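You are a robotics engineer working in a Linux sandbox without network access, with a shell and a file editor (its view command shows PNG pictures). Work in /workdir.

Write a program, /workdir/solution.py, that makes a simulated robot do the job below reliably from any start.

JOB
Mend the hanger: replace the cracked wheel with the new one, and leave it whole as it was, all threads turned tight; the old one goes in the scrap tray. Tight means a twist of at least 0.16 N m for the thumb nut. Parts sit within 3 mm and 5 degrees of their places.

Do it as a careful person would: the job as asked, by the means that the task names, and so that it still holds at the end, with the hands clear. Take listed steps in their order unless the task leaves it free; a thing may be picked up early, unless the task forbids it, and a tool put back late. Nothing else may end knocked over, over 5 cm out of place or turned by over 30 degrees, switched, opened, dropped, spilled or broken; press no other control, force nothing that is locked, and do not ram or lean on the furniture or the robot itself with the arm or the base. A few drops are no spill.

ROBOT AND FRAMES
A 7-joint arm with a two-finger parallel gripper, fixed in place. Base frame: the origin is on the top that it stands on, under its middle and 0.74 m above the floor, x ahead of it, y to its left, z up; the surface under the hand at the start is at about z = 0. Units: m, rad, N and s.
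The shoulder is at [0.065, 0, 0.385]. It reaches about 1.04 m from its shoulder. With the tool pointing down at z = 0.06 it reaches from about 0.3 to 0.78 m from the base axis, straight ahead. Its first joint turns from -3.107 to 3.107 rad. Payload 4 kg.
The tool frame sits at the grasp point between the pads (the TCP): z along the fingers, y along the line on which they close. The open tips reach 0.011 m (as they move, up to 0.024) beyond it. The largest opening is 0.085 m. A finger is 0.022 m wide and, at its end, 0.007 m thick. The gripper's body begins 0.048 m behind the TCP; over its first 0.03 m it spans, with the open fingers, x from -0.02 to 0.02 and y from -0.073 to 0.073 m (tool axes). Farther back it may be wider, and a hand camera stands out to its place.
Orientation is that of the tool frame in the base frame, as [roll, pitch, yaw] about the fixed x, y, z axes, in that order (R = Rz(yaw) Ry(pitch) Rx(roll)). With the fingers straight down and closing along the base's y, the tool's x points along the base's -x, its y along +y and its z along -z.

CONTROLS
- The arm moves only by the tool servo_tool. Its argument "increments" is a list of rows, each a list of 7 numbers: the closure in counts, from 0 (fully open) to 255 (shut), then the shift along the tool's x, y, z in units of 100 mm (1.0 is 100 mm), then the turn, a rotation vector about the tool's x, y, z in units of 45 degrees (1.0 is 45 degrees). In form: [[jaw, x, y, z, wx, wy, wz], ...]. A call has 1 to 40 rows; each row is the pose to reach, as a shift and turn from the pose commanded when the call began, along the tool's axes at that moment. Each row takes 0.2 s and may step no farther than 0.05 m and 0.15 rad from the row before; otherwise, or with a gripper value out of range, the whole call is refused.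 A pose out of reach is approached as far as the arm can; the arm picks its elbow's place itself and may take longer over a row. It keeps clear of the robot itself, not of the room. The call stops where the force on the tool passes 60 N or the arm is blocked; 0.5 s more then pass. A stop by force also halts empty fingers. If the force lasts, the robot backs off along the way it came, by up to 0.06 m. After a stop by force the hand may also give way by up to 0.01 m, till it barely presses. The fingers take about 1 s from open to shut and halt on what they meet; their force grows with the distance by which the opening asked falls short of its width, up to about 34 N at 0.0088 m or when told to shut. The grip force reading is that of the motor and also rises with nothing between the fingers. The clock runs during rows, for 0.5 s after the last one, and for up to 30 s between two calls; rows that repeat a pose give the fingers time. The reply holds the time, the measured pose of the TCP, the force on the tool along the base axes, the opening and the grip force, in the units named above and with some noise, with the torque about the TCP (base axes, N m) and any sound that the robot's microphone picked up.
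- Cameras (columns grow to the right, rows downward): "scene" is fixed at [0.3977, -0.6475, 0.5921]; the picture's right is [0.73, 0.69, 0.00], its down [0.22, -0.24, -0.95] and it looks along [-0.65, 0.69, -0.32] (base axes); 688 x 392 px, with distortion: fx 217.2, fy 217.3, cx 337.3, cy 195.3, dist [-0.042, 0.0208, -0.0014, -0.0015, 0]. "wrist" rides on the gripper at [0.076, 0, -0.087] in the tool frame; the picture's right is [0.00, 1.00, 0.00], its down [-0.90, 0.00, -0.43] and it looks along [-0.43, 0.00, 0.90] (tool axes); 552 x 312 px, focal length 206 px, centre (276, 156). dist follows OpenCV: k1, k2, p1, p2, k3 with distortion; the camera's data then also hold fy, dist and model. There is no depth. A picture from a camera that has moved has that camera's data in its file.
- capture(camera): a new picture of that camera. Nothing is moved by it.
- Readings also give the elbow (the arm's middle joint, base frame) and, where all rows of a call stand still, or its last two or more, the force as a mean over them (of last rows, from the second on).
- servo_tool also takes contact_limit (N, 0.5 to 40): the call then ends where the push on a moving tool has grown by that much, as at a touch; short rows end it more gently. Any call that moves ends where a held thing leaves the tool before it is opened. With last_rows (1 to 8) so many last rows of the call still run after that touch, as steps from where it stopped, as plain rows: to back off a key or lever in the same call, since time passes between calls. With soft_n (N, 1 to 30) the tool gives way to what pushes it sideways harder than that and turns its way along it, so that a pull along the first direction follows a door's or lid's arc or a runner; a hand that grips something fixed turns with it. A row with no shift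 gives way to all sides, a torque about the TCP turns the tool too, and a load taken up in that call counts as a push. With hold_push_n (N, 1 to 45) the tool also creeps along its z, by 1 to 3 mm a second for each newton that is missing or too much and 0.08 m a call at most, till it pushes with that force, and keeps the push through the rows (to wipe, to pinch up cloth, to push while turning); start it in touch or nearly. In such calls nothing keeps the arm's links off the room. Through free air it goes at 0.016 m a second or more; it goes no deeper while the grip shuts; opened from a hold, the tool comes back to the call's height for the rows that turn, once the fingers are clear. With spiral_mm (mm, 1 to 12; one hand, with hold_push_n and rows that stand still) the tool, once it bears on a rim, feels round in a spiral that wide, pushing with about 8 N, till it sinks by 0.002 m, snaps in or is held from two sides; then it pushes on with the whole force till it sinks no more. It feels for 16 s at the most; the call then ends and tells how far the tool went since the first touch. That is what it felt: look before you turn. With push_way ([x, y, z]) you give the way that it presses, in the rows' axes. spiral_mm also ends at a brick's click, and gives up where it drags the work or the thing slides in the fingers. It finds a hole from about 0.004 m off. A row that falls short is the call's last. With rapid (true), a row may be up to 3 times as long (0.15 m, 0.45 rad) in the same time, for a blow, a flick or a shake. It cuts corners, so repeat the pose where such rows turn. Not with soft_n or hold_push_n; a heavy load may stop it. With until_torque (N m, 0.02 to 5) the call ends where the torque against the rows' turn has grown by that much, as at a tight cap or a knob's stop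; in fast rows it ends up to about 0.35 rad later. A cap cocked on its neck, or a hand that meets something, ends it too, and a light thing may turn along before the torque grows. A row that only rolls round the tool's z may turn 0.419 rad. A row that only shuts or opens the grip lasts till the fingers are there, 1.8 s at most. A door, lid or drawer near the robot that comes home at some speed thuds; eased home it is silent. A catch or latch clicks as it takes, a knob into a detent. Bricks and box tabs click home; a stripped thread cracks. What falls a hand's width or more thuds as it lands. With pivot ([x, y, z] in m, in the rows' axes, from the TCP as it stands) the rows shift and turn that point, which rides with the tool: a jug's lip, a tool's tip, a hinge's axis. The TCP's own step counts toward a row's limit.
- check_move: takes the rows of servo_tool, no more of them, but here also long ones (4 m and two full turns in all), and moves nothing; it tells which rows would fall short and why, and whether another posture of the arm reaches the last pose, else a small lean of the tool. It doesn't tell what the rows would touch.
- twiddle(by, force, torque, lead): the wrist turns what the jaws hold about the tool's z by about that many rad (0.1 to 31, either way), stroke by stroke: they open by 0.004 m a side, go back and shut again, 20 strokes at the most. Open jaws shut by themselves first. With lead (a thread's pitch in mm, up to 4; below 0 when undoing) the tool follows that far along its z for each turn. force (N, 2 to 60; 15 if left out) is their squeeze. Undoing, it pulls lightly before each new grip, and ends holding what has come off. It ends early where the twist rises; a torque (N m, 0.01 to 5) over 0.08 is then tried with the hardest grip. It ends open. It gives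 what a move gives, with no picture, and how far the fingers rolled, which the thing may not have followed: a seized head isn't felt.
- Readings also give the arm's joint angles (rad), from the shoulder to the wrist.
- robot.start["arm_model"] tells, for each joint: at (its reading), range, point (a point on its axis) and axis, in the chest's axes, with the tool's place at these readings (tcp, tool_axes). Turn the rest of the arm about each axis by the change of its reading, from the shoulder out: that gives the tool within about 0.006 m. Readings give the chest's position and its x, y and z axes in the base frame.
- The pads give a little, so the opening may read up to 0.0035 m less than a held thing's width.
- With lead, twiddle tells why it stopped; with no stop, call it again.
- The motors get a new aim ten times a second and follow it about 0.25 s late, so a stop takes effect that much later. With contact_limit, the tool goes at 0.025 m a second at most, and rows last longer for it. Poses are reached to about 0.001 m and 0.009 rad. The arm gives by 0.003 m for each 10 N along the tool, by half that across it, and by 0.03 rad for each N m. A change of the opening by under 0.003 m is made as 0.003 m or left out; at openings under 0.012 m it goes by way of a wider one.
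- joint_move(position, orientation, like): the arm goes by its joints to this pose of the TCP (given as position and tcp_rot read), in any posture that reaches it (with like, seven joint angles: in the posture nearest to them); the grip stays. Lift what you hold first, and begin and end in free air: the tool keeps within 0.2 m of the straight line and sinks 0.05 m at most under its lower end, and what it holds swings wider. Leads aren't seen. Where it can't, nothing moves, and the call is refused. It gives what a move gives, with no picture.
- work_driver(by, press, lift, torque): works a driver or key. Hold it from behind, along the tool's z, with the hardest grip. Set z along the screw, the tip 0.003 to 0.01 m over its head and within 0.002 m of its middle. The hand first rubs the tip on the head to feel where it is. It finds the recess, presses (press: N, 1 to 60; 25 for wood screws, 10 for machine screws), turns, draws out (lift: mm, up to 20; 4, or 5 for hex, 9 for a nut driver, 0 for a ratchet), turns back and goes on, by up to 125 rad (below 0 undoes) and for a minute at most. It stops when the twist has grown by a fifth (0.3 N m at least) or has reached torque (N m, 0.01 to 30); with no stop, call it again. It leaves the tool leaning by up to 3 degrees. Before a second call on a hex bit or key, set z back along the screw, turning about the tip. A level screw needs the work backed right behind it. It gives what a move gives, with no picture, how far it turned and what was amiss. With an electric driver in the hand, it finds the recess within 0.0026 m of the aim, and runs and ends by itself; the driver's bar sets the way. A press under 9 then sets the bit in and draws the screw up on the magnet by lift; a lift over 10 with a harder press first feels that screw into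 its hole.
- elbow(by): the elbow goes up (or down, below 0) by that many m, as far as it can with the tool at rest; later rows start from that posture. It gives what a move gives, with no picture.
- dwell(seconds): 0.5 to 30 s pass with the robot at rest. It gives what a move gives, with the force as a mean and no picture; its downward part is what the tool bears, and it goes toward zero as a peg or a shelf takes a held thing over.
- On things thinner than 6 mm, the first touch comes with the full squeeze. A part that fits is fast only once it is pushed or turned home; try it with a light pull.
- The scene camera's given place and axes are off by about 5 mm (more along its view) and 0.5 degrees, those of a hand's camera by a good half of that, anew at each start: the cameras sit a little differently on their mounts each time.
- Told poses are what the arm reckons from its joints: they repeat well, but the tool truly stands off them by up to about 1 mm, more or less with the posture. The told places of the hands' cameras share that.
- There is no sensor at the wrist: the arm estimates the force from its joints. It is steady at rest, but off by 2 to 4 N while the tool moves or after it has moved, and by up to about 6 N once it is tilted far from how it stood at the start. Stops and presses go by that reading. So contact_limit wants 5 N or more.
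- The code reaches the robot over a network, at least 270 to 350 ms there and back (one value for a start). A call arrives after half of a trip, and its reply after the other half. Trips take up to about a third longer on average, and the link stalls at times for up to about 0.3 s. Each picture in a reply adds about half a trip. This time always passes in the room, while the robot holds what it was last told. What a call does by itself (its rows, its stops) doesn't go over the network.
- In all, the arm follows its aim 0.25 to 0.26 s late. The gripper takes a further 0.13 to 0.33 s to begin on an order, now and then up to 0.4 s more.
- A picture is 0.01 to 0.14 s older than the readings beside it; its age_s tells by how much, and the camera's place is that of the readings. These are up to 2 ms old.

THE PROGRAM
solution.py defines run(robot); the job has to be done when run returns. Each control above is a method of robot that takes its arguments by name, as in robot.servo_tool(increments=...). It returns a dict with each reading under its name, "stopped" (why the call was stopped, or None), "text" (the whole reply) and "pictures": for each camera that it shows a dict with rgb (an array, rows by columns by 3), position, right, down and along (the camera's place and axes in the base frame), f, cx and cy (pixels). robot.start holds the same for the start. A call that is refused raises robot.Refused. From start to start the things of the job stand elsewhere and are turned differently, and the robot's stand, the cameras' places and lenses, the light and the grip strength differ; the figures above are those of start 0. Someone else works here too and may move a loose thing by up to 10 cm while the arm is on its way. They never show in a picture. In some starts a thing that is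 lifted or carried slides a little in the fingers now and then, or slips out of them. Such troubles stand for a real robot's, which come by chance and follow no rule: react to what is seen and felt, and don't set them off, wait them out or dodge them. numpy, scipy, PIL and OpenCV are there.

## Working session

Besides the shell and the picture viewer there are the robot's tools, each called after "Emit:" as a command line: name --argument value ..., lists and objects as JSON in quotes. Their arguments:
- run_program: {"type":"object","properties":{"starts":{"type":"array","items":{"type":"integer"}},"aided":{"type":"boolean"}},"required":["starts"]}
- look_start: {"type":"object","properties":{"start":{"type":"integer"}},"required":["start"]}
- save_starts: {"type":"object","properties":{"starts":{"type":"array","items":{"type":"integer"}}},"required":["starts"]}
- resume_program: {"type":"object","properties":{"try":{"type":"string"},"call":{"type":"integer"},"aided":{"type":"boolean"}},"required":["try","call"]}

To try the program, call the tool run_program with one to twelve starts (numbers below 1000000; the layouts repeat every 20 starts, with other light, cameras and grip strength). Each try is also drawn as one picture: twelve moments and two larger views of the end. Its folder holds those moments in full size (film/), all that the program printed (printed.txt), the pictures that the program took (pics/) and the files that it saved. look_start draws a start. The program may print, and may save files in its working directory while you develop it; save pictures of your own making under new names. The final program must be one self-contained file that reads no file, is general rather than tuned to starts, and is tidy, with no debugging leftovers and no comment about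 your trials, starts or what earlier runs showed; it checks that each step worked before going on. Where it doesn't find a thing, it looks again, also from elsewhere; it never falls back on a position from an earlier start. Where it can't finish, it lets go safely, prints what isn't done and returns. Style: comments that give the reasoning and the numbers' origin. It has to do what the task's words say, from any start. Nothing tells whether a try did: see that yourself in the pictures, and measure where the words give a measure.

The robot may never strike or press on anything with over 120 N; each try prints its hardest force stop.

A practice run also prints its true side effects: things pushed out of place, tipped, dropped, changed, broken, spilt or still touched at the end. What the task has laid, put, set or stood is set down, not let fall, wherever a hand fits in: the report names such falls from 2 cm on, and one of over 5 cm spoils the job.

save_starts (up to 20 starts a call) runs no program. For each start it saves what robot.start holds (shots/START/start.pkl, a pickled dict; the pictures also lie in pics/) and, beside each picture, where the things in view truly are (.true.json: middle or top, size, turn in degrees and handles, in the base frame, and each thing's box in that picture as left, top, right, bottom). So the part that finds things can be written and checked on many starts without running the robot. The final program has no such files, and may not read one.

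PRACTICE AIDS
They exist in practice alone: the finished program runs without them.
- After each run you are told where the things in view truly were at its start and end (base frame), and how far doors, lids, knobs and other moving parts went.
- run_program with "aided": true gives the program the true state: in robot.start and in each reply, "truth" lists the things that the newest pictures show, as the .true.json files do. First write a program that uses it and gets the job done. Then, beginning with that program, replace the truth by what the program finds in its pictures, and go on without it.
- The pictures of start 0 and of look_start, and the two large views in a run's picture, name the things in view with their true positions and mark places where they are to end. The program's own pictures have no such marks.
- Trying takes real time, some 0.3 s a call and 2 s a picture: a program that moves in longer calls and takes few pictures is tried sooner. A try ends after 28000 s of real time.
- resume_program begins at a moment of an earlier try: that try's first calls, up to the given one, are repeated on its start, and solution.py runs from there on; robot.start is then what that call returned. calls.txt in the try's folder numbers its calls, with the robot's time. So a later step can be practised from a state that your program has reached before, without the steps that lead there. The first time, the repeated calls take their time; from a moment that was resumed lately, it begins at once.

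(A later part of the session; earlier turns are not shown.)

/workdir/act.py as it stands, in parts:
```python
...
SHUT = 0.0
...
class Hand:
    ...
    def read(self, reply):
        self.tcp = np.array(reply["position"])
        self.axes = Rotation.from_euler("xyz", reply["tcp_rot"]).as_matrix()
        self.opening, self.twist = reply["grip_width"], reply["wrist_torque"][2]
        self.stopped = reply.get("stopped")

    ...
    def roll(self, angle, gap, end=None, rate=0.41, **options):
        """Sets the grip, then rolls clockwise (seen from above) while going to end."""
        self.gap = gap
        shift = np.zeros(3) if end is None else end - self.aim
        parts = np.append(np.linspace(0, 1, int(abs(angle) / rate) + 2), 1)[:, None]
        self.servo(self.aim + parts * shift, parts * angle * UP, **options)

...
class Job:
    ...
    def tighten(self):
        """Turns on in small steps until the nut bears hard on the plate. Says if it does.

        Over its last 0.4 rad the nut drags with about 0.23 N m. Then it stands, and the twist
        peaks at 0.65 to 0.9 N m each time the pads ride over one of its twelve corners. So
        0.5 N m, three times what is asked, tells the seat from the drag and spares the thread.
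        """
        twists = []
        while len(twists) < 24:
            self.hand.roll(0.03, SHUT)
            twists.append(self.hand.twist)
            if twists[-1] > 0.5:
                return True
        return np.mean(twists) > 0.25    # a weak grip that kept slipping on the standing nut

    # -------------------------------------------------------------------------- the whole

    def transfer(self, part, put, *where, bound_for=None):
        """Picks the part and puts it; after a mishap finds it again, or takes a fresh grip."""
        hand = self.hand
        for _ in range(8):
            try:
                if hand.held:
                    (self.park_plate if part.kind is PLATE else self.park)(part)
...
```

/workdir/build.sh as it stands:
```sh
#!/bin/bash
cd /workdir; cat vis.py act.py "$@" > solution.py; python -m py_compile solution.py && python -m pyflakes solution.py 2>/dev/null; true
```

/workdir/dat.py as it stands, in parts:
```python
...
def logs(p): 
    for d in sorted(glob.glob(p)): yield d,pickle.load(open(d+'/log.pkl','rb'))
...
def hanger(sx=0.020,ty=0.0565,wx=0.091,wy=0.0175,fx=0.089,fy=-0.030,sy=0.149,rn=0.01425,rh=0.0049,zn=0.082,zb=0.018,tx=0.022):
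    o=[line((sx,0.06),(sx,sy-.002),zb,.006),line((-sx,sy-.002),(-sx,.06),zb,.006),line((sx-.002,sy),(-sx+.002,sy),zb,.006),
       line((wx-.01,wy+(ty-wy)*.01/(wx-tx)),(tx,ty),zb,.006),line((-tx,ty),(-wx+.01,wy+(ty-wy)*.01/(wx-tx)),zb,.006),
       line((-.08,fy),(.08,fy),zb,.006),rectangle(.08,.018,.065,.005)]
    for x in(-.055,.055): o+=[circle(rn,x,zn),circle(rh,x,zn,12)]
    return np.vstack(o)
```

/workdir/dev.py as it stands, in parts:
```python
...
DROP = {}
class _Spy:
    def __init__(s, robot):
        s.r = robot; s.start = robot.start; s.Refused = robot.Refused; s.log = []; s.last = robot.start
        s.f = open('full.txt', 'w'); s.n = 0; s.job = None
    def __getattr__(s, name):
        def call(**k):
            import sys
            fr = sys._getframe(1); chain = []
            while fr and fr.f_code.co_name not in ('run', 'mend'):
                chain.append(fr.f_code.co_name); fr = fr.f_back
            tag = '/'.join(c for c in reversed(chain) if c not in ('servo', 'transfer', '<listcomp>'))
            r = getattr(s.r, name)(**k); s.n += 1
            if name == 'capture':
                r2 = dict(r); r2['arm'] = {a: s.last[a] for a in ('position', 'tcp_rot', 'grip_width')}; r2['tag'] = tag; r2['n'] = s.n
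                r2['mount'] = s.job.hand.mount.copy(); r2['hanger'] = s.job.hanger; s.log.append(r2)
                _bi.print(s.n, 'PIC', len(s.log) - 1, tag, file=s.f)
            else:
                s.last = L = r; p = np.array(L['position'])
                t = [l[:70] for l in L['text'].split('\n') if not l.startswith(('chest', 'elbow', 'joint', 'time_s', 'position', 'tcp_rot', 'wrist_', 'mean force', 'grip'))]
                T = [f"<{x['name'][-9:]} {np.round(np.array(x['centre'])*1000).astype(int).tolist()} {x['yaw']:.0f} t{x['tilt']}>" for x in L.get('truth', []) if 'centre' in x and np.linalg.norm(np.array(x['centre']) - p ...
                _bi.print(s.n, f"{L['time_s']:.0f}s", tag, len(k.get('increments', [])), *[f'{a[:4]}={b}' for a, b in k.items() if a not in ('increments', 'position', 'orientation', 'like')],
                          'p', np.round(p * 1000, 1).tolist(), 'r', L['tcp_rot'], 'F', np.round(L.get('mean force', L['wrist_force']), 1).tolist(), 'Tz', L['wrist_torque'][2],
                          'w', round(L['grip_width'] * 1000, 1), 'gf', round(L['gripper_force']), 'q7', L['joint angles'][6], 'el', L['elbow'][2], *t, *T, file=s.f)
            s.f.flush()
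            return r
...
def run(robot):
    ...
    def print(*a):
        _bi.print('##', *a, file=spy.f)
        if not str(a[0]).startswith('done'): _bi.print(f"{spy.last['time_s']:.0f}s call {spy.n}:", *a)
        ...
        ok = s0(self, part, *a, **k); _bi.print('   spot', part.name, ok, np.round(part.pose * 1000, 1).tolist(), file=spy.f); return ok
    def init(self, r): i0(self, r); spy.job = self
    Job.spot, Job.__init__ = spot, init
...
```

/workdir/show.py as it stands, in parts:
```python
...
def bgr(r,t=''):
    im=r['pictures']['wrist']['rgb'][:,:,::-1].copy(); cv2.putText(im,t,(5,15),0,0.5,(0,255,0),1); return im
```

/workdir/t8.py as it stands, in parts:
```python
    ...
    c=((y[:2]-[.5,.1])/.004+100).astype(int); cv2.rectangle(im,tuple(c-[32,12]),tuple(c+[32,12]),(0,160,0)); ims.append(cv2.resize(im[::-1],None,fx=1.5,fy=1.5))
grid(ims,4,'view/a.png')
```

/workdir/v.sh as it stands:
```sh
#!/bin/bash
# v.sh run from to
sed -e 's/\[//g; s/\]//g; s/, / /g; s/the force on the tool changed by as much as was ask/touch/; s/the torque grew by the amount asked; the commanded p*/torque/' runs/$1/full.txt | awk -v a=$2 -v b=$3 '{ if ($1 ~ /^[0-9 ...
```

```bash
cd /workdir && for s in 300 301 302 304 305 306 307 308 309 311 312; do echo $s; ./v.sh 017_start$s 0 400 250 | grep -E "39 unti|tighten/" | awk '{t="";w="";g="";y=""; for(i=1;i<=NF;i++){ if($i=="Tz")t=$(i+1); if($i=="w")w=$(i+1); if($i=="gf")g=$(i+1); if($i=="nut")y=$(i+4); if($i=="row") r=$(i+1)} if ($0~/unti/) printf "\n   S%s gf%s ", ($0~/stopped/? r:"-"), g; printf "%s/%s/%s ", t,w,y}'; echo; done | grep -v "^$" | cut -c1-420
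```

```text
300
   S- gf38 0.26/27.3/-113 
   S4: gf39 -0.03/28.7/-123 0.57/28.7/-123 
   S39: gf39 -0.13/27.3/-98 0.35/27.3/-99 0.36/27.3/-100 0.3/27.3/-102 0.41/27.3/-104 0.43/27.3/-105 0.38/27.3/-107 0.36/27.3/-109 0.7/27.3/-109 
301
   S35: gf35 -0.11/27.3/-53 0.16/27.3/-54 0.22/27.3/-55 0.15/27.3/-57 0.09/27.3/-59 0.02/27.3/-60 0.14/27.3/-62 0.19/27.3/-63 0.26/27.3/-65 0.07/27.3/-67 0.15/27.3/-69 0.4/27.3/-70 0.17/27.3/-72 0.38/27.3/-74 0.39/27.3/-75 0.43/27.3/-77 0.47/27.3/-78 0.42/27.3/-80 0.41/27.3/-82 0.43/27.3/-84 0.47/27.3/-85 0.44/27.3/-87 0.31/27.3/-89 0.64/27.3/-90 
   S- gf35 -0.01/27.3/-121 
   S4: gf34 -0.02/28.9/-130 0.57/28.9/-130 
302
   S- gf34 0.03/28.8/-87 
   S6: gf33 -0.07/29.1/-116 0.38/29.1/-117 0.35/29.1/-119 0.32/29.1/-121 0.39/29.1/-122 0.55/29.1/-123 
   S- gf34 -0.06/27.2/-93 
   S14: gf34 0.05/27.5/-132 0.55/27.5/-132 
304
   S- gf44 0.36/27.2/-88 
   S4: gf43 0.13/28.4/-98 0.9/28.8/-98 
   S- gf44 0.07/28.4/-76 
   S7: gf43 -0.12/29.1/-106 0.4/29.1/-106 0.77/29.1/-107 
305
   S- gf37 0.24/27.2/-90 
   S3: gf37 -0.06/28.4/-99 0.56/28.4/-99 
   S- gf37 0.3/27.2/-85 
   S4: gf36 0.01/28.4/-95 0.51/28.8/-95 
306
   S- gf32 0.28/27.3/-87 
   S5: gf32 0.24/28.4/-109 0.76/28.4/-109 
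   S- gf32 0.46/27.3/-81 
   S4: gf33 0.12/28.8/-91 0.67/28.8/-91 
307
   S- gf46 0.17/27.2/-91 
   S3: gf46 -0.01/27.9/-98 0.61/28.3/-98 
   S- gf46 0.03/27.2/-86 
   S4: gf46 0.03/28.9/-96 0.58/28.9/-96 
308
   S- gf45 0.37/27.2/-119 
   S3: gf44 0.23/28.5/-127 0.81/28.5/-127 
   S- gf45 0.34/27.2/-108 
   S4: gf45 0.01/28.5/-116 0.54/28.5/-116 
309
   S- gf35 0.2/28.2/-84 
   S4: gf36 0.14/28.8/-98 0.64/28.8/-98 
   S- gf36 0.1/27.2/-81 
   S5: gf36 0.09/28.2/-105 0.29/28.2/-106 0.39/28.2/-107 0.69/28.5/-107 
311
   S- gf40 0.34/27.2/-84 
   S4: gf40 0.11/28.5/-93 0.69/28.5/-93 
   S- gf40 0.3/27.2/-123 
   S10: gf40 0.08/27.2/-132 0.9/27.2/-132 
312
   S- gf34 0.09/28.0/-108 
   S5: gf34 -0.05/28.8/-131 0.51/28.8/-131 
   S- gf34 0.23/28.4/-140 
   S4: gf34 -0.06/29.3/-156 0.52/29.3/-156 
```

```bash
cd /workdir && python - <<'EOF'
s = open('act.py').read()
old = s[s.index("        twists = []\n"):s.index("    # -------------------------------------------------------------------------- the whole")]
s = s.replace(old, '''        for _ in range(28):
            self.hand.roll(0.03, SHUT)
            if self.hand.twist > 0.5:
                return True
        return False

''').replace("one of its twelve corners", "one of its ten corners")
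open('act.py','w').write(s)
d = open('dev.py').read()
d = d.replace("""                _bi.print(s.n, 'PIC', len(s.log) - 1, tag, file=s.f)
""", """                T = [f"<{x['name'][-9:]} {np.round(np.array(x['centre'])*1000).astype(int).tolist()} {x['yaw']:.0f} t{x['tilt']}>" for x in r.get('truth', []) if 'centre' in x and 'search' in tag and x['name'].endswith(s.want)]
                _bi.print(s.n, 'PIC', len(s.log) - 1, tag, *T, file=s.f)
""").replace("s.n = 0; s.job = None", "s.n = 0; s.job = None; s.want = ''")
d = d.replace("    def init(self, r):", """    se0 = Job.search
    def search(self, part):
        spy.want = part.name.split()[-1]; return se0(self, part)
    Job.search = search
    def init(self, r):""")
open('dev.py','w').write(d)
EOF
cat > drop.py <<'EOF'


def hook(spy):
    import sys
    seed = int(spy.start['pictures']['wrist']['rgb'].astype(int).sum())
    rng = np.random.default_rng(seed); orig = spy.r; count = {}
    class R:
        def __getattr__(s, n): return getattr(orig, n)
        def servo_tool(s, increments, **k):
            hand = spy.job.hand; inc = np.array(increments); part = hand.held
            fr = sys._getframe(1); chain = []
            while fr: chain.append(fr.f_code.co_name); fr = fr.f_back
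            if part and np.linalg.norm(inc[-1, 1:4]) > 0.3 and ('rise' in chain or 'travel' in chain) and count.get(id(part), 0) < 3:
                near = min(np.linalg.norm((hand.aim + r[1:4] @ hand.aim_axes.T / 10 - spy.job.hanger[:3])[:2]) for r in inc) < 0.15
                if rng.random() < (0.3 if near else 0.1) * (0.5 if 'rise' in chain else 1):
                    count[id(part)] = count.get(id(part), 0) + 1
                    P = np.vstack([np.zeros(3), inc[:, 1:4]]) @ hand.aim_axes.T / 10 + hand.aim
                    w = 1 + 3.0 * (np.linalg.norm((P[:-2] - spy.job.hanger[:3])[:, :2], axis=1) < 0.13)
                    n = rng.choice(len(w), p=w / w.sum())
                    inc = inc[:n + 3]; inc[n:, 0] = max(0, round((0.085 - part.kind.width - 0.008) * 3000))
                    orig.servo_tool(increments=inc.tolist())
                    r = orig.servo_tool(increments=[[255, 0, 0, 0, 0, 0, 0]])
                    r['stopped'] = 'the held thing left the tool'
                    _bi.print('   DROP', part.name, np.round(P[n] * 1000), file=spy.f)
                    return r
            return orig.servo_tool(increments=increments, **k)
    spy.r = R()
EOF
./build.sh dev.py drop.py
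```

```text
(no output)
```

Emit:
run_program --starts '[313,314,315,316,317,318,319,320,321,322,323,330]' --aided true

```text
start 313: the program ran to its end; ended at 533 s after 230 calls; force stops 0; side effects: none; picture: runs/018_start313/film.png
truly, at the start (base frame, m): steel spacer middle [0.445, 0.24, 0.054], turned 0.0 degrees; wheel middle [0.445, 0.24, 0.039], turned 0.0 degrees; wheel middle [0.716, 0.11, 0.009], turned 174.0 degrees; hanger cover plate middle [0.5, 0.24, 0.063], turned 0.0 degrees; thumb nut middle [0.445, 0.24, 0.074], turned 0.0 degrees; thumb nut middle [0.555, 0.24, 0.074], turned 0.0 degrees; cracked wheel middle [0.555, 0.24, 0.039], turned 0.0 degrees; scrap top [0.845, 0.312, 0.004], turned -29.0 degrees
truly, at the end (base frame, m): steel spacer middle [0.445, 0.24, 0.054], turned 0.0 degrees; wheel middle [0.445, 0.24, 0.039], turned 0.0 degrees; steel spacer middle [0.555, 0.24, 0.054], turned 0.0 degrees; wheel middle [0.716, 0.11, 0.009], turned 174.0 degrees; hanger cover plate middle [0.497, 0.154, 0.003], turned 11.0 degrees; thumb nut middle [0.41, 0.1, 0.008], turned 67.0 degrees; thumb nut middle [0.501, 0.1, 0.008], turned -157.0 degrees; cracked wheel middle [0.555, 0.24, 0.039], turned 0.0 degrees; scrap top [0.845, 0.312, 0.004], turned -29.0 degrees; plate rest middle [0.24, 0.35, 0.01], turned 0.0 degrees; leaflet middle [0.482, 0.544, 0.133], turned 1.0 degrees; scrap tray middle [0.845, 0.312, 0.018], turned -29.0 degrees
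166s call 58: the nut slipped out of the fingers; trying again
361s call 133: the cover plate slipped out of the fingers; trying again
385s call 145: something keeps the fingers from the cover plate; trying again
408s call 158: something keeps the fingers from the cover plate; trying again
431s call 171: something keeps the fingers from the cover plate; trying again
454s call 184: something keeps the fingers from the cover plate; trying again
477s call 197: something keeps the fingers from the cover plate; trying again
502s call 210: something keeps the fingers from the cover plate; trying again
525s call 223: something keeps the fingers from the cover plate; trying again
530s call 226: Stopped: the cover plate can't be handled. Not done: take off the cover plate; take off the spacer; put the cracked wheel in the tray; fit the new wheel; fit the spacer; fit the cover plate; screw on and tighten the nuts.
left: ['take off the cover plate', 'take off the spacer', 'put the cracked wheel in the tray', 'fit the new wheel', 'fit the spacer', 'fit the cover plate', 'screw on and tighten the nuts'] 533s 228 calls

start 314: the program ran to its end; ended at 520 s after 235 calls; force stops 0; side effects: none; picture: runs/018_start314/film.png
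truly, at the start (base frame, m): wheel middle [0.345, 0.19, 0.039], turned 0.0 degrees; wheel middle [0.604, 0.134, 0.009], turned 63.0 degrees; hanger cover plate middle [0.4, 0.19, 0.063], turned 0.0 degrees; thumb nut middle [0.345, 0.19, 0.074], turned 0.0 degrees; thumb nut middle [0.455, 0.19, 0.074], turned 0.0 degrees; cracked wheel middle [0.455, 0.19, 0.039], turned 0.0 degrees; scrap top [0.709, 0.344, 0.004], turned 28.0 degrees; leaflet middle [0.371, 0.503, 0.133], turned -2.0 degrees; plate rest middle [0.14, 0.3, 0.01], turned 0.0 degrees
truly, at the end (base frame, m): steel spacer middle [0.345, 0.19, 0.054], turned 0.0 degrees; wheel middle [0.345, 0.19, 0.039], turned 0.0 degrees; steel spacer middle [0.455, 0.19, 0.054], turned 0.0 degrees; wheel middle [0.604, 0.134, 0.009], turned 63.0 degrees; hanger cover plate middle [0.469, 0.116, 0.003], turned -3.0 degrees; thumb nut middle [0.382, 0.044, 0.008], turned 61.0 degrees; thumb nut middle [0.484, 0.038, 0.008], turned 103.0 degrees; cracked wheel middle [0.455, 0.19, 0.039], turned 0.0 degrees; scrap top [0.709, 0.344, 0.004], turned 28.0 degrees; scrap tray middle [0.709, 0.344, 0.018], turned 28.0 degrees; leaflet middle [0.371, 0.503, 0.133], turned -2.0 degrees; plate rest middle [0.14, 0.3, 0.01], turned 0.0 degrees
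150s call 56: the nut slipped out of the fingers; trying again
338s call 133: the cover plate slipped out of the fingers; trying again
374s call 150: the cover plate slipped out of the fingers; trying again
397s call 162: something keeps the fingers from the cover plate; trying again
420s call 175: something keeps the fingers from the cover plate; trying again
444s call 188: something keeps the fingers from the cover plate; trying again
467s call 201: something keeps the fingers from the cover plate; trying again
490s call 214: something keeps the fingers from the cover plate; trying again
513s call 227: something keeps the fingers from the cover plate; trying again
517s call 230: Stopped: the cover plate can't be handled. Not done: take off the cover plate; take off the spacer; put the cracked wheel in the tray; fit the new wheel; fit the spacer; fit the cover plate; screw on and tighten the nuts.
left: ['take off the cover plate', 'take off the spacer', 'put the cracked wheel in the tray', 'fit the new wheel', 'fit the spacer', 'fit the cover plate', 'screw on and tighten the nuts'] 520s 232 calls

start 315: the program ran to its end; ended at 869 s after 387 calls; force stops 0; side effects: none; picture: runs/018_start315/film.png
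truly, at the start (base frame, m): wheel middle [0.445, 0.19, 0.039], turned 0.0 degrees; wheel middle [0.675, 0.221, 0.009], turned 163.0 degrees; hanger cover plate middle [0.5, 0.19, 0.063], turned 0.0 degrees; thumb nut middle [0.445, 0.19, 0.074], turned 0.0 degrees; thumb nut middle [0.555, 0.19, 0.074], turned 0.0 degrees; cracked wheel middle [0.555, 0.19, 0.039], turned 0.0 degrees; scrap top [0.843, 0.285, 0.004], turned 25.0 degrees
truly, at the end (base frame, m): steel spacer middle [0.445, 0.19, 0.054], turned 1.0 degrees; wheel middle [0.445, 0.19, 0.039], turned 0.0 degrees; steel spacer middle [0.555, 0.19, 0.054], turned 2.0 degrees; wheel middle [0.555, 0.19, 0.039], turned 105.0 degrees; hanger cover plate middle [0.495, 0.105, 0.003], turned -12.0 degrees; thumb nut middle [0.41, 0.05, 0.008], turned 112.0 degrees; thumb nut middle [0.508, 0.027, 0.008], turned -12.0 degrees; cracked wheel middle [0.841, 0.285, 0.013], turned -1.0 degrees; scrap top [0.843, 0.286, 0.004], turned 25.0 degrees; plate rest middle [0.24, 0.3, 0.01], turned 0.0 degrees; leaflet middle [0.51, 0.498, 0.133], turned 6.0 degrees; scrap tray middle [0.843, 0.286, 0.018], turned 25.0 degrees
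162s call 56: the nut slipped out of the fingers; trying again
332s call 121: the nut slipped out of the fingers; trying again
365s call 139: the nut slipped out of the fingers; trying again
513s call 207: the new wheel slipped out of the fingers; trying again
545s call 223: the new wheel slipped out of the fingers; trying again
575s call 239: the new wheel slipped out of the fingers; trying again
686s call 281: the cover plate slipped out of the fingers; trying again
722s call 297: the cover plate slipped out of the fingers; trying again
745s call 309: something keeps the fingers from the cover plate; trying again
768s call 322: something keeps the fingers from the cover plate; trying again
791s call 335: something keeps the fingers from the cover plate; trying again
814s call 348: something keeps the fingers from the cover plate; trying again
838s call 361: something keeps the fingers from the cover plate; trying again
861s call 374: something keeps the fingers from the cover plate; trying again
865s call 377: Stopped: the cover plate can't be handled. Not done: fit the cover plate; screw on and tighten the nuts.
left: ['fit the cover plate', 'screw on and tighten the nuts'] 868s 379 calls

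start 316: the program ran to its end; ended at 814 s after 306 calls; force stops 0; side effects: none; picture: runs/018_start316/film.png
truly, at the start (base frame, m): wheel middle [0.345, 0.19, 0.039], turned 0.0 degrees; steel spacer middle [0.455, 0.19, 0.054], turned 0.0 degrees; wheel middle [0.468, 0.067, 0.009], turned 83.0 degrees; hanger cover plate middle [0.4, 0.19, 0.063], turned 0.0 degrees; thumb nut middle [0.345, 0.19, 0.074], turned 0.0 degrees; thumb nut middle [0.455, 0.19, 0.074], turned 0.0 degrees; cracked wheel middle [0.455, 0.19, 0.039], turned 0.0 degrees; scrap top [0.638, 0.198, 0.004], turned -8.0 degrees
truly, at the end (base frame, m): wheel middle [0.345, 0.19, 0.039], turned 0.0 degrees; wheel middle [0.455, 0.189, 0.039], turned 83.0 degrees; hanger cover plate middle [0.401, 0.189, 0.063], turned 0.0 degrees; thumb nut middle [0.345, 0.19, 0.074], turned -128.0 degrees; thumb nut middle [0.455, 0.19, 0.074], turned 0.0 degrees; cracked wheel middle [0.644, 0.197, 0.013], turned -35.0 degrees; scrap top [0.64, 0.198, 0.004], turned -8.0 degrees; plate rest middle [0.14, 0.3, 0.01], turned 0.0 degrees; leaflet middle [0.494, 0.466, 0.133], turned -8.0 degrees; scrap tray middle [0.64, 0.198, 0.018], turned -8.0 degrees
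333s call 127: the spacer slipped out of the fingers; trying again
392s call 154: the cracked wheel slipped out of the fingers; trying again
482s call 196: the fingers missed the spacer; trying again
left: [] 814s 304 calls

start 317: the program ran to its end; ended at 924 s after 391 calls; force stops 0; side effects: none; picture: runs/018_start317/film.png
truly, at the start (base frame, m): wheel middle [0.345, 0.29, 0.039], turned 0.0 degrees; wheel middle [0.397, 0.108, 0.009], turned 30.0 degrees; hanger cover plate middle [0.4, 0.29, 0.063], turned 0.0 degrees; thumb nut middle [0.345, 0.29, 0.074], turned 0.0 degrees; thumb nut middle [0.455, 0.29, 0.074], turned 0.0 degrees; cracked wheel middle [0.455, 0.29, 0.039], turned 0.0 degrees; scrap top [0.64, 0.327, 0.004], turned 13.0 degrees; leaflet middle [0.383, 0.588, 0.133], turned 3.0 degrees; plate rest middle [0.14, 0.4, 0.01], turned 0.0 degrees
truly, at the end (base frame, m): wheel middle [0.345, 0.291, 0.039], turned -2.0 degrees; wheel middle [0.455, 0.29, 0.039], turned 31.0 degrees; hanger cover plate middle [0.399, 0.29, 0.063], turned 0.0 degrees; thumb nut middle [0.355, 0.226, 0.011], turned -112.0 degrees; thumb nut middle [0.455, 0.29, 0.074], turned -114.0 degrees; cracked wheel middle [0.638, 0.328, 0.013], turned -15.0 degrees; scrap top [0.64, 0.328, 0.004], turned 13.0 degrees; plate rest middle [0.14, 0.4, 0.01], turned 0.0 degrees; scrap tray middle [0.64, 0.328, 0.018], turned 13.0 degrees; leaflet middle [0.383, 0.588, 0.133], turned 3.0 degrees
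152s call 56: the nut slipped out of the fingers; trying again
402s call 156: the cracked wheel slipped out of the fingers; trying again
492s call 199: the spacer slipped out of the fingers; trying again
730s call 277: the nut slipped out of the fingers; trying again
755s call 291: the nut doesn't sit squarely between the fingers; trying again
782s call 306: the nut doesn't sit squarely between the fingers; trying again
809s call 321: the nut doesn't sit squarely between the fingers; trying again
835s call 337: the nut doesn't sit squarely between the fingers; trying again
862s call 352: the nut doesn't sit squarely between the fingers; trying again
889s call 367: the nut doesn't sit squarely between the fingers; trying again
915s call 382: the nut doesn't sit squarely between the fingers; trying again
920s call 385: Stopped: the nut can't be handled. Not done: screw on and tighten the nuts.
left: ['screw on and tighten the nuts'] 924s 387 calls

start 318: the program ran to its end; ended at 989 s after 429 calls; force stops 0; side effects: none; picture: runs/018_start318/film.png
truly, at the start (base frame, m): wheel middle [0.295, 0.14, 0.039], turned 0.0 degrees; wheel middle [0.58, 0.105, 0.009], turned 175.0 degrees; hanger cover plate middle [0.35, 0.14, 0.063], turned 0.0 degrees; thumb nut middle [0.295, 0.14, 0.074], turned 0.0 degrees; thumb nut middle [0.405, 0.14, 0.074], turned 0.0 degrees; cracked wheel middle [0.405, 0.14, 0.039], turned 0.0 degrees; scrap top [0.7, 0.214, 0.004], turned -2.0 degrees; scrap tray middle [0.7, 0.214, 0.018], turned -2.0 degrees; leaflet middle [0.245, 0.419, 0.133], turned 6.0 degrees
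truly, at the end (base frame, m): wheel middle [0.295, 0.14, 0.039], turned 0.0 degrees; wheel middle [0.405, 0.139, 0.039], turned 175.0 degrees; hanger cover plate middle [0.35, 0.14, 0.063], turned 0.0 degrees; thumb nut middle [0.157, 0.026, 0.008], turned -10.0 degrees; thumb nut middle [0.405, 0.14, 0.074], turned 77.0 degrees; cracked wheel middle [0.7, 0.214, 0.013], turned 0.0 degrees; scrap top [0.7, 0.214, 0.004], turned -2.0 degrees; plate rest middle [0.09, 0.25, 0.01], turned 0.0 degrees; leaflet middle [0.245, 0.419, 0.133], turned 6.0 degrees
148s call 58: the nut slipped out of the fingers; trying again
383s call 157: the cracked wheel slipped out of the fingers; trying again
508s call 211: the cover plate slipped out of the fingers; trying again
602s call 232: the cover plate doesn't go all the way down; trying again
611s call 236: the cover plate slipped out of the fingers; trying again
646s call 252: the cover plate slipped out of the fingers; trying again
843s call 321: the nut slipped out of the fingers; trying again
863s call 334: the fingers missed the nut; trying again
884s call 348: the fingers missed the nut; trying again
903s call 362: the fingers missed the nut; trying again
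923s call 376: the fingers missed the nut; trying again
942s call 390: the fingers missed the nut; trying again
962s call 404: the fingers missed the nut; trying again
981s call 418: the fingers missed the nut; trying again
986s call 421: Stopped: the nut can't be handled. Not done: screw on and tighten the nuts.
left: ['screw on and tighten the nuts'] 989s 423 calls

start 319: the program ran to its end; ended at 857 s after 421 calls; force stops 0; side effects: none; picture: runs/018_start319/film.png
truly, at the start (base frame, m): wheel middle [0.445, 0.19, 0.039], turned 0.0 degrees; wheel middle [0.806, 0.131, 0.009], turned 49.0 degrees; hanger cover plate middle [0.5, 0.19, 0.063], turned 0.0 degrees; thumb nut middle [0.445, 0.19, 0.074], turned 0.0 degrees; thumb nut middle [0.555, 0.19, 0.074], turned 0.0 degrees; cracked wheel middle [0.555, 0.19, 0.039], turned 0.0 degrees; scrap top [0.75, 0.271, 0.004], turned -3.0 degrees; leaflet middle [0.484, 0.504, 0.133], turned -2.0 degrees; plate rest middle [0.24, 0.3, 0.01], turned 0.0 degrees
truly, at the end (base frame, m): wheel middle [0.445, 0.19, 0.039], turned 0.0 degrees; wheel middle [0.555, 0.19, 0.039], turned 23.0 degrees; hanger cover plate middle [0.5, 0.19, 0.063], turned 0.0 degrees; thumb nut middle [0.41, 0.049, 0.008], turned 77.0 degrees; thumb nut middle [0.55, 0.09, 0.014], turned -19.0 degrees; cracked wheel middle [0.75, 0.271, 0.013], turned 1.0 degrees; scrap top [0.75, 0.271, 0.004], turned -3.0 degrees; plate rest middle [0.24, 0.3, 0.01], turned 0.0 degrees
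152s call 56: the nut slipped out of the fingers; trying again
179s call 71: the nut slipped out of the fingers; trying again
396s call 161: the spacer slipped out of the fingers; trying again
481s call 203: the new wheel slipped out of the fingers; trying again
508s call 218: the new wheel needs an upright grip; trying again
574s call 245: the spacer slipped out of the fingers; trying again
595s call 257: the spacer slipped out of the fingers; trying again
668s call 293: the nut slipped out of the fingers; trying again
689s call 307: the nut doesn't sit squarely between the fingers; trying again
721s call 324: the nut slipped out of the fingers; trying again
742s call 337: the fingers missed the nut; trying again
769s call 355: the fingers missed the nut; trying again
796s call 373: the fingers missed the nut; trying again
822s call 391: the fingers missed the nut; trying again
849s call 409: the fingers missed the nut; trying again
854s call 412: Stopped: the nut can't be handled. Not done: screw on and tighten the nuts.
left: ['screw on and tighten the nuts'] 857s 414 calls

start 320: the program ran to its end; ended at 227 s after 112 calls; force stops 0; side effects: none; picture: runs/018_start320/film.png
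truly, at the start (base frame, m): wheel middle [0.245, 0.24, 0.039], turned 0.0 degrees; wheel middle [0.494, 0.278, 0.009], turned -136.0 degrees; hanger cover plate middle [0.3, 0.24, 0.063], turned 0.0 degrees; thumb nut middle [0.245, 0.24, 0.074], turned 0.0 degrees; thumb nut middle [0.355, 0.24, 0.074], turned 0.0 degrees; cracked wheel middle [0.355, 0.24, 0.039], turned 0.0 degrees; scrap top [0.641, 0.258, 0.004], turned -15.0 degrees; scrap tray middle [0.641, 0.258, 0.018], turned -15.0 degrees
truly, at the end (base frame, m): wheel middle [0.245, 0.24, 0.039], turned 0.0 degrees; steel spacer middle [0.355, 0.24, 0.054], turned 0.0 degrees; wheel middle [0.494, 0.278, 0.009], turned -136.0 degrees; hanger cover plate middle [0.3, 0.24, 0.063], turned 0.0 degrees; thumb nut middle [0.245, 0.24, 0.074], turned 0.0 degrees; thumb nut middle [0.405, 0.197, 0.026], turned 59.0 degrees; cracked wheel middle [0.355, 0.24, 0.039], turned 0.0 degrees; scrap tray middle [0.641, 0.258, 0.018], turned -15.0 degrees
154s call 56: the nut slipped out of the fingers; trying again
168s call 66: the nut isn't where it was; trying again
224s call 109: Stopped: the nut is nowhere to be seen. Not done: take off the nuts; take off the cover plate; take off the spacer; put the cracked wheel in the tray; fit the new wheel; fit the spacer; fit the cover plate; screw on and tighten the nuts.
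left: ['take off the nuts', 'take off the cover plate', 'take off the spacer', 'put the cracked wheel in the tray', 'fit the new wheel', 'fit the spacer', 'fit the cover plate', 'screw on and tighten the nuts'] 227s 111 calls

start 321: the program ran to its end; ended at 628 s after 281 calls; force stops 0; side effects: none; picture: runs/018_start321/film.png
truly, at the start (base frame, m): wheel middle [0.445, 0.24, 0.039], turned 0.0 degrees; wheel middle [0.694, 0.136, 0.009], turned -18.0 degrees; hanger cover plate middle [0.5, 0.24, 0.063], turned 0.0 degrees; thumb nut middle [0.445, 0.24, 0.074], turned 0.0 degrees; thumb nut middle [0.555, 0.24, 0.074], turned 0.0 degrees; cracked wheel middle [0.555, 0.24, 0.039], turned 0.0 degrees; scrap top [0.815, 0.323, 0.004], turned -11.0 degrees; leaflet middle [0.429, 0.532, 0.133], turned 4.0 degrees; plate rest middle [0.24, 0.35, 0.01], turned 0.0 degrees
truly, at the end (base frame, m): steel spacer middle [0.445, 0.24, 0.054], turned 0.0 degrees; wheel middle [0.445, 0.24, 0.039], turned 0.0 degrees; steel spacer middle [0.575, 0.091, 0.01], turned 90.0 degrees; wheel middle [0.556, 0.24, 0.039], turned -17.0 degrees; hanger cover plate middle [0.462, 0.103, 0.019], turned -4.0 degrees; thumb nut middle [0.402, 0.1, 0.008], turned -67.0 degrees; cracked wheel middle [0.814, 0.322, 0.013], turned -2.0 degrees; scrap tray middle [0.815, 0.323, 0.018], turned -11.0 degrees
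288s call 102: the nut slipped out of the fingers; trying again
473s call 183: the spacer slipped out of the fingers; trying again
508s call 199: the spacer slipped out of the fingers; trying again
522s call 209: the spacer isn't where it was; trying again
536s call 219: the spacer isn't where it was; trying again
558s call 233: the spacer doesn't sit squarely between the fingers; trying again
573s call 244: the spacer isn't where it was; trying again
595s call 258: the spacer doesn't sit squarely between the fingers; trying again
620s call 273: the spacer doesn't sit squarely between the fingers; trying again
625s call 276: Stopped: the spacer can't be handled. Not done: fit the spacer; fit the cover plate; screw on and tighten the nuts.
left: ['fit the spacer', 'fit the cover plate', 'screw on and tighten the nuts'] 628s 278 calls

start 322: the program ran to its end; ended at 519 s after 221 calls; force stops 0; side effects: none; picture: runs/018_start322/film.png
truly, at the start (base frame, m): wheel middle [0.395, 0.09, 0.039], turned 0.0 degrees; wheel middle [0.673, 0.175, 0.009], turned 144.0 degrees; hanger cover plate middle [0.45, 0.09, 0.063], turned 0.0 degrees; thumb nut middle [0.395, 0.09, 0.074], turned 0.0 degrees; thumb nut middle [0.505, 0.09, 0.074], turned 0.0 degrees; cracked wheel middle [0.505, 0.09, 0.039], turned 0.0 degrees; scrap top [0.701, 0.003, 0.004], turned -20.0 degrees; scrap tray middle [0.701, 0.003, 0.018], turned -20.0 degrees
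truly, at the end (base frame, m): steel spacer middle [0.395, 0.09, 0.054], turned 0.0 degrees; wheel middle [0.395, 0.09, 0.039], turned 0.0 degrees; steel spacer middle [0.505, 0.09, 0.054], turned 0.0 degrees; wheel middle [0.673, 0.175, 0.009], turned 144.0 degrees; hanger cover plate middle [0.469, -0.022, 0.003], turned 8.0 degrees; thumb nut middle [0.377, -0.063, 0.008], turned 112.0 degrees; thumb nut middle [0.478, -0.078, 0.008], turned 115.0 degrees; cracked wheel middle [0.505, 0.09, 0.039], turned 0.0 degrees; scrap top [0.701, 0.003, 0.004], turned -20.0 degrees; scrap tray middle [0.701, 0.003, 0.018], turned -20.0 degrees; leaflet middle [0.468, 0.374, 0.133], turned 2.0 degrees; plate rest middle [0.19, 0.2, 0.01], turned 0.0 degrees
321s call 115: the cover plate slipped out of the fingers; trying again
361s call 133: the cover plate slipped out of the fingers; trying again
394s call 149: the cover plate slipped out of the fingers; trying again
417s call 161: something keeps the fingers from the cover plate; trying again
440s call 174: something keeps the fingers from the cover plate; trying again
464s call 187: something keeps the fingers from the cover plate; trying again
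488s call 200: something keeps the fingers from the cover plate; trying again
512s call 213: something keeps the fingers from the cover plate; trying again
516s call 216: Stopped: the cover plate can't be handled. Not done: take off the cover plate; take off the spacer; put the cracked wheel in the tray; fit the new wheel; fit the spacer; fit the cover plate; screw on and tighten the nuts.
left: ['take off the cover plate', 'take off the spacer', 'put the cracked wheel in the tray', 'fit the new wheel', 'fit the spacer', 'fit the cover plate', 'screw on and tighten the nuts'] 519s 218 calls

start 323: the program ran to its end; ended at 336 s after 171 calls; force stops 0; side effects: dh nut1 was dropped, not set down; picture: runs/018_start323/film.png
truly, at the start (base frame, m): wheel middle [0.395, 0.29, 0.039], turned 0.0 degrees; wheel middle [0.674, 0.304, 0.009], turned 47.0 degrees; hanger cover plate middle [0.45, 0.29, 0.063], turned 0.0 degrees; thumb nut middle [0.395, 0.29, 0.074], turned 0.0 degrees; thumb nut middle [0.505, 0.29, 0.074], turned 0.0 degrees; cracked wheel middle [0.505, 0.29, 0.039], turned 0.0 degrees; scrap top [0.805, 0.369, 0.004], turned -4.0 degrees
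truly, at the end (base frame, m): wheel middle [0.395, 0.29, 0.039], turned 0.0 degrees; wheel middle [0.674, 0.304, 0.009], turned 47.0 degrees; hanger cover plate middle [0.45, 0.29, 0.063], turned 0.0 degrees; thumb nut middle [0.395, 0.29, 0.074], turned 0.0 degrees; thumb nut middle [0.48, 0.146, 0.008], turned 98.0 degrees; cracked wheel middle [0.505, 0.29, 0.039], turned 0.0 degrees; scrap top [0.805, 0.369, 0.004], turned -4.0 degrees; scrap tray middle [0.805, 0.369, 0.018], turned -4.0 degrees
154s call 56: the nut slipped out of the fingers; trying again
185s call 74: the nut slipped out of the fingers; trying again
216s call 90: the nut slipped out of the fingers; trying again
237s call 104: the nut doesn't sit squarely between the fingers; trying again
260s call 119: the nut doesn't sit squarely between the fingers; trying again
283s call 134: the nut doesn't sit squarely between the fingers; trying again
305s call 149: the nut doesn't sit squarely between the fingers; trying again
329s call 163: the fingers missed the nut; trying again
333s call 166: Stopped: the nut can't be handled. Not done: take off the nuts; take off the cover plate; take off the spacer; put the cracked wheel in the tray; fit the new wheel; fit the spacer; fit the cover plate; screw on and tighten the nuts.
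left: ['take off the nuts', 'take off the cover plate', 'take off the spacer', 'put the cracked wheel in the tray', 'fit the new wheel', 'fit the spacer', 'fit the cover plate', 'screw on and tighten the nuts'] 336s 168 calls

start 330: the program ran to its end; ended at 900 s after 407 calls; force stops 0; side effects: none; picture: runs/018_start330/film.png
truly, at the start (base frame, m): wheel middle [0.245, 0.19, 0.039], turned 0.0 degrees; wheel middle [0.478, 0.069, 0.009], turned 66.0 degrees; hanger cover plate middle [0.3, 0.19, 0.063], turned 0.0 degrees; thumb nut middle [0.245, 0.19, 0.074], turned 0.0 degrees; thumb nut middle [0.355, 0.19, 0.074], turned 0.0 degrees; cracked wheel middle [0.355, 0.19, 0.039], turned 0.0 degrees; scrap top [0.597, 0.282, 0.004], turned 121.0 degrees
truly, at the end (base frame, m): wheel middle [0.245, 0.19, 0.039], turned 0.0 degrees; wheel middle [0.355, 0.19, 0.039], turned 68.0 degrees; hanger cover plate middle [0.301, 0.19, 0.063], turned 0.0 degrees; thumb nut middle [0.194, 0.042, 0.008], turned -50.0 degrees; thumb nut middle [0.355, 0.19, 0.074], turned 69.0 degrees; cracked wheel middle [0.596, 0.282, 0.013], turned 57.0 degrees; scrap top [0.597, 0.282, 0.004], turned 121.0 degrees; plate rest middle [0.04, 0.3, 0.01], turned 0.0 degrees; leaflet middle [0.243, 0.465, 0.133], turned 4.0 degrees
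298s call 114: the cover plate slipped out of the fingers; trying again
389s call 154: the cracked wheel slipped out of the fingers; trying again
451s call 185: the new wheel slipped out of the fingers; trying again
584s call 239: the nut slipped out of the fingers; trying again
750s call 296: the nut slipped out of the fingers; trying again
777s call 313: the fingers missed the nut; trying again
796s call 327: the fingers missed the nut; trying again
815s call 341: the fingers missed the nut; trying again
834s call 355: the fingers missed the nut; trying again
853s call 369: the fingers missed the nut; trying again
872s call 383: the fingers missed the nut; trying again
892s call 397: the fingers missed the nut; trying again
897s call 400: Stopped: the nut can't be handled. Not done: screw on and tighten the nuts.
left: ['screw on and tighten the nuts'] 900s 402 calls
```

```bash
cd /workdir; cat > drops.py <<'EOF'
import glob, re, sys
for f in sorted(glob.glob(f'runs/{sys.argv[1]}_*/full.txt')):
    L = open(f).read().split('\n')
    H = [l for l in L if l.startswith('hanger')]
    h = [float(x) * 1000 for x in re.findall(r'-?\d\.\d+(?:e[-+]\d+)?', H[0])[:2]] if H else [0, 0]
    for i, l in enumerate(L):
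        if 'DROP' in l:
            p = [float(x) for x in re.findall(r'-?\d+\.', l)]
            j = i + 1; T = None; res = []
            while j < len(L) and 'DROP' not in L[j] and 'done:' not in L[j]:
                if 'PIC' in L[j] and '<' in L[j] and T is None:
                    c = [(m[0], float(m[1]), float(m[2]), float(m[3]), m[4], m[5]) for m in re.findall(r'<([^\[]*) \[(-?\d+), (-?\d+), (-?\d+)\] (-?\d+) t(\d+)', L[j])]
                    T = ' '.join(f'({x[1]-h[0]:.0f},{x[2]-h[1]:.0f},{x[3]:.0f} y{x[4]} t{x[5]})' for x in c if not (abs(x[1]-h[0]+55) < 2 and abs(x[2]-h[1]) < 2 and x[3] in (74, 54, 39)))
                if L[j].startswith('##') and 'slipped' not in L[j]: res.append(L[j][3:28])
                j += 1
            print(f[5:17], l.split('[')[0][8:].ljust(14), f'at ({p[0]-h[0]:.0f},{p[1]-h[1]:.0f},{p[2]:.0f}) ->', T, len(res), res[:1] or '')
EOF
python drops.py 018
```

```text
018_start313 nut            at (-30,-140,170) -> (10,-85,8 y-112 t180) 0 
018_start313 cover plate    at (-0,-20,138) -> (-3,-86,3 y11 t0) 7 ['something keeps the finge']
018_start314 nut            at (45,-111,159) -> (41,-151,8 y101 t0) 0 
018_start314 cover plate    at (48,-113,133) -> (48,-118,10 y-3 t27) 0 
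018_start314 cover plate    at (47,-119,125) -> (70,-73,3 y-3 t180) 6 ['something keeps the finge']
018_start315 nut            at (55,0,125) -> (-22,-74,8 y-62 t0) 0 
018_start315 nut            at (-85,-56,143) -> (-109,-97,8 y99 t0) (11,-140,8 y-7 t0) 0 
018_start315 nut            at (-110,-140,147) -> (-83,-139,8 y111 t0) (11,-140,8 y-7 t0) 0 
018_start315 new wheel      at (114,15,125) -> (153,-2,9 y105 t180) (342,95,13 y-1 t0) 0 
018_start315 new wheel      at (120,-2,125) -> (126,-3,18 y84 t20) (342,95,13 y-1 t0) 0 
018_start315 new wheel      at (92,-2,125) -> (-16,-90,9 y174 t0) (342,95,13 y-1 t0) 0 
018_start315 cover plate    at (-29,-106,125) -> (-12,-106,3 y-6 t180) 0 
018_start315 cover plate    at (-8,-71,125) -> (-4,-85,3 y-12 t0) 6 ['something keeps the finge']
018_start316 spacer         at (152,-220,148) -> (176,-220,6 y0 t0) 0 
018_start316 cracked wheel  at (152,4,177) -> (68,-123,9 y83 t0) (229,34,13 y-34 t0) 0 
018_start317 nut            at (46,-197,157) -> (44,-262,8 y79 t0) 0 
018_start317 cracked wheel  at (122,17,160) -> (-3,-182,9 y30 t0) (133,44,16 y-15 t16) 0 
018_start317 spacer         at (172,-275,26) -> (183,-275,6 y0 t0) 0 
018_start317 nut            at (-44,-78,125) -> (-38,-63,11 y-109 t23) (55,-0,74 y-114 t0) 7 ["the nut doesn't sit squar"]
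018_start318 nut            at (90,-140,170) -> (35,-262,8 y-64 t0) 0 
018_start318 cracked wheel  at (55,0,50) -> (229,-35,9 y175 t0) (54,0,39 y0 t0) 0 
018_start318 cover plate    at (85,-137,31) -> (82,-137,19 y-2 t0) 1 ["the cover plate doesn't g"]
018_start318 cover plate    at (97,-104,133) -> (87,-115,13 y23 t10) 0 
018_start318 cover plate    at (22,-29,125) -> (3,-97,3 y2 t0) 0 
018_start318 nut            at (-3,-86,125) -> (-194,-114,8 y-10 t180) (54,0,74 y77 t0) 7 ['the fingers missed the nu']
018_start319 nut            at (-13,-112,161) -> (-85,-88,8 y-145 t0) 0 
018_start319 spacer         at (55,-1,125) -> (61,-211,6 y1 t180) 0 
018_start319 new wheel      at (303,-61,91) -> None 1 ['the new wheel needs an up']
018_start319 spacer         at (66,-35,125) -> (56,0,54 y4 t180) 0 
018_start319 spacer         at (55,-1,99) -> (56,-1,54 y7 t180) 0 
018_start319 nut            at (9,-139,59) -> (-90,-140,8 y77 t0) (52,-146,8 y-51 t180) 1 ["the nut doesn't sit squar"]
018_start319 nut            at (53,-146,125) -> (-90,-140,8 y77 t0) (51,-100,14 y-19 t90) 5 ['the fingers missed the nu']
018_start320 nut            at (83,-53,143) -> (105,-43,26 y59 t90) 1 ["the nut isn't where it wa"]
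018_start321 nut            at (-130,-140,170) -> (-96,-197,8 y-68 t180) (12,-140,8 y-158 t0) 0 
018_start321 spacer         at (89,-105,125) -> (80,-70,6 y0 t0) 0 
018_start321 spacer         at (79,-70,125) -> (76,-149,10 y97 t90) 6 ["the spacer isn't where it"]
018_start322 cover plate    at (8,-26,137) -> (13,-106,3 y-18 t180) 0 
018_start322 cover plate    at (-10,-119,133) -> (-28,-156,19 y-3 t180) 0 
018_start322 cover plate    at (-13,-122,133) -> (19,-112,3 y8 t0) 5 ['something keeps the finge']
018_start323 nut            at (4,-84,152) -> (-25,-135,8 y85 t0) 0 
018_start323 nut            at (-30,-140,170) -> (4,-139,8 y78 t0) 0 
018_start323 nut            at (-13,-140,148) -> (96,-123,8 y106 t180) 5 ["the nut doesn't sit squar"]
018_start330 cover plate    at (-0,-0,75) -> (-0,-0,63 y0 t0) 0 
018_start330 cracked wheel  at (264,89,172) -> (178,-121,9 y66 t0) (292,92,13 y0 t0) 0 
018_start330 new wheel      at (179,-121,91) -> (180,-118,9 y68 t0) (296,92,13 y57 t0) 0 
018_start330 nut            at (73,-32,125) -> (79,-227,8 y66 t0) (55,-0,83 y69 t0) 0 
018_start330 nut            at (-16,-65,125) -> (-106,-148,8 y-50 t0) (55,-0,74 y69 t0) 7 ['the fingers missed the nu']
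```

```bash
cd /workdir && cat show.py; cat > t10.py <<'EOF'
from dat import *
ims=[]
for d,L in logs('runs/018_*'):
    c=[r for r in L if 'search' in r['tag']]
    r=c[-1] if not d.endswith('320') else c[0]
    im=bgr(r).copy(); cv2.putText(im,d[-3:],(5,20),0,.7,(0,0,255),2); ims.append(im)
H=[np.hstack(ims[i:i+3]) for i in range(0,12,3)]
cv2.imwrite('view/a.png',np.vstack(H))
EOF
python t10.py
```

```text
import pickle,cv2,numpy as np,glob,sys
def grid(ims,cols,out):
    ims=list(ims)
    while len(ims)%cols: ims.append(ims[0]*0)
    cv2.imwrite(out,np.vstack([np.hstack(ims[r:r+cols]) for r in range(0,len(ims),cols)]))
def bgr(r,t=''):
    im=r['pictures']['wrist']['rgb'][:,:,::-1].copy(); cv2.putText(im,t,(5,15),0,0.5,(0,255,0),1); return im
```

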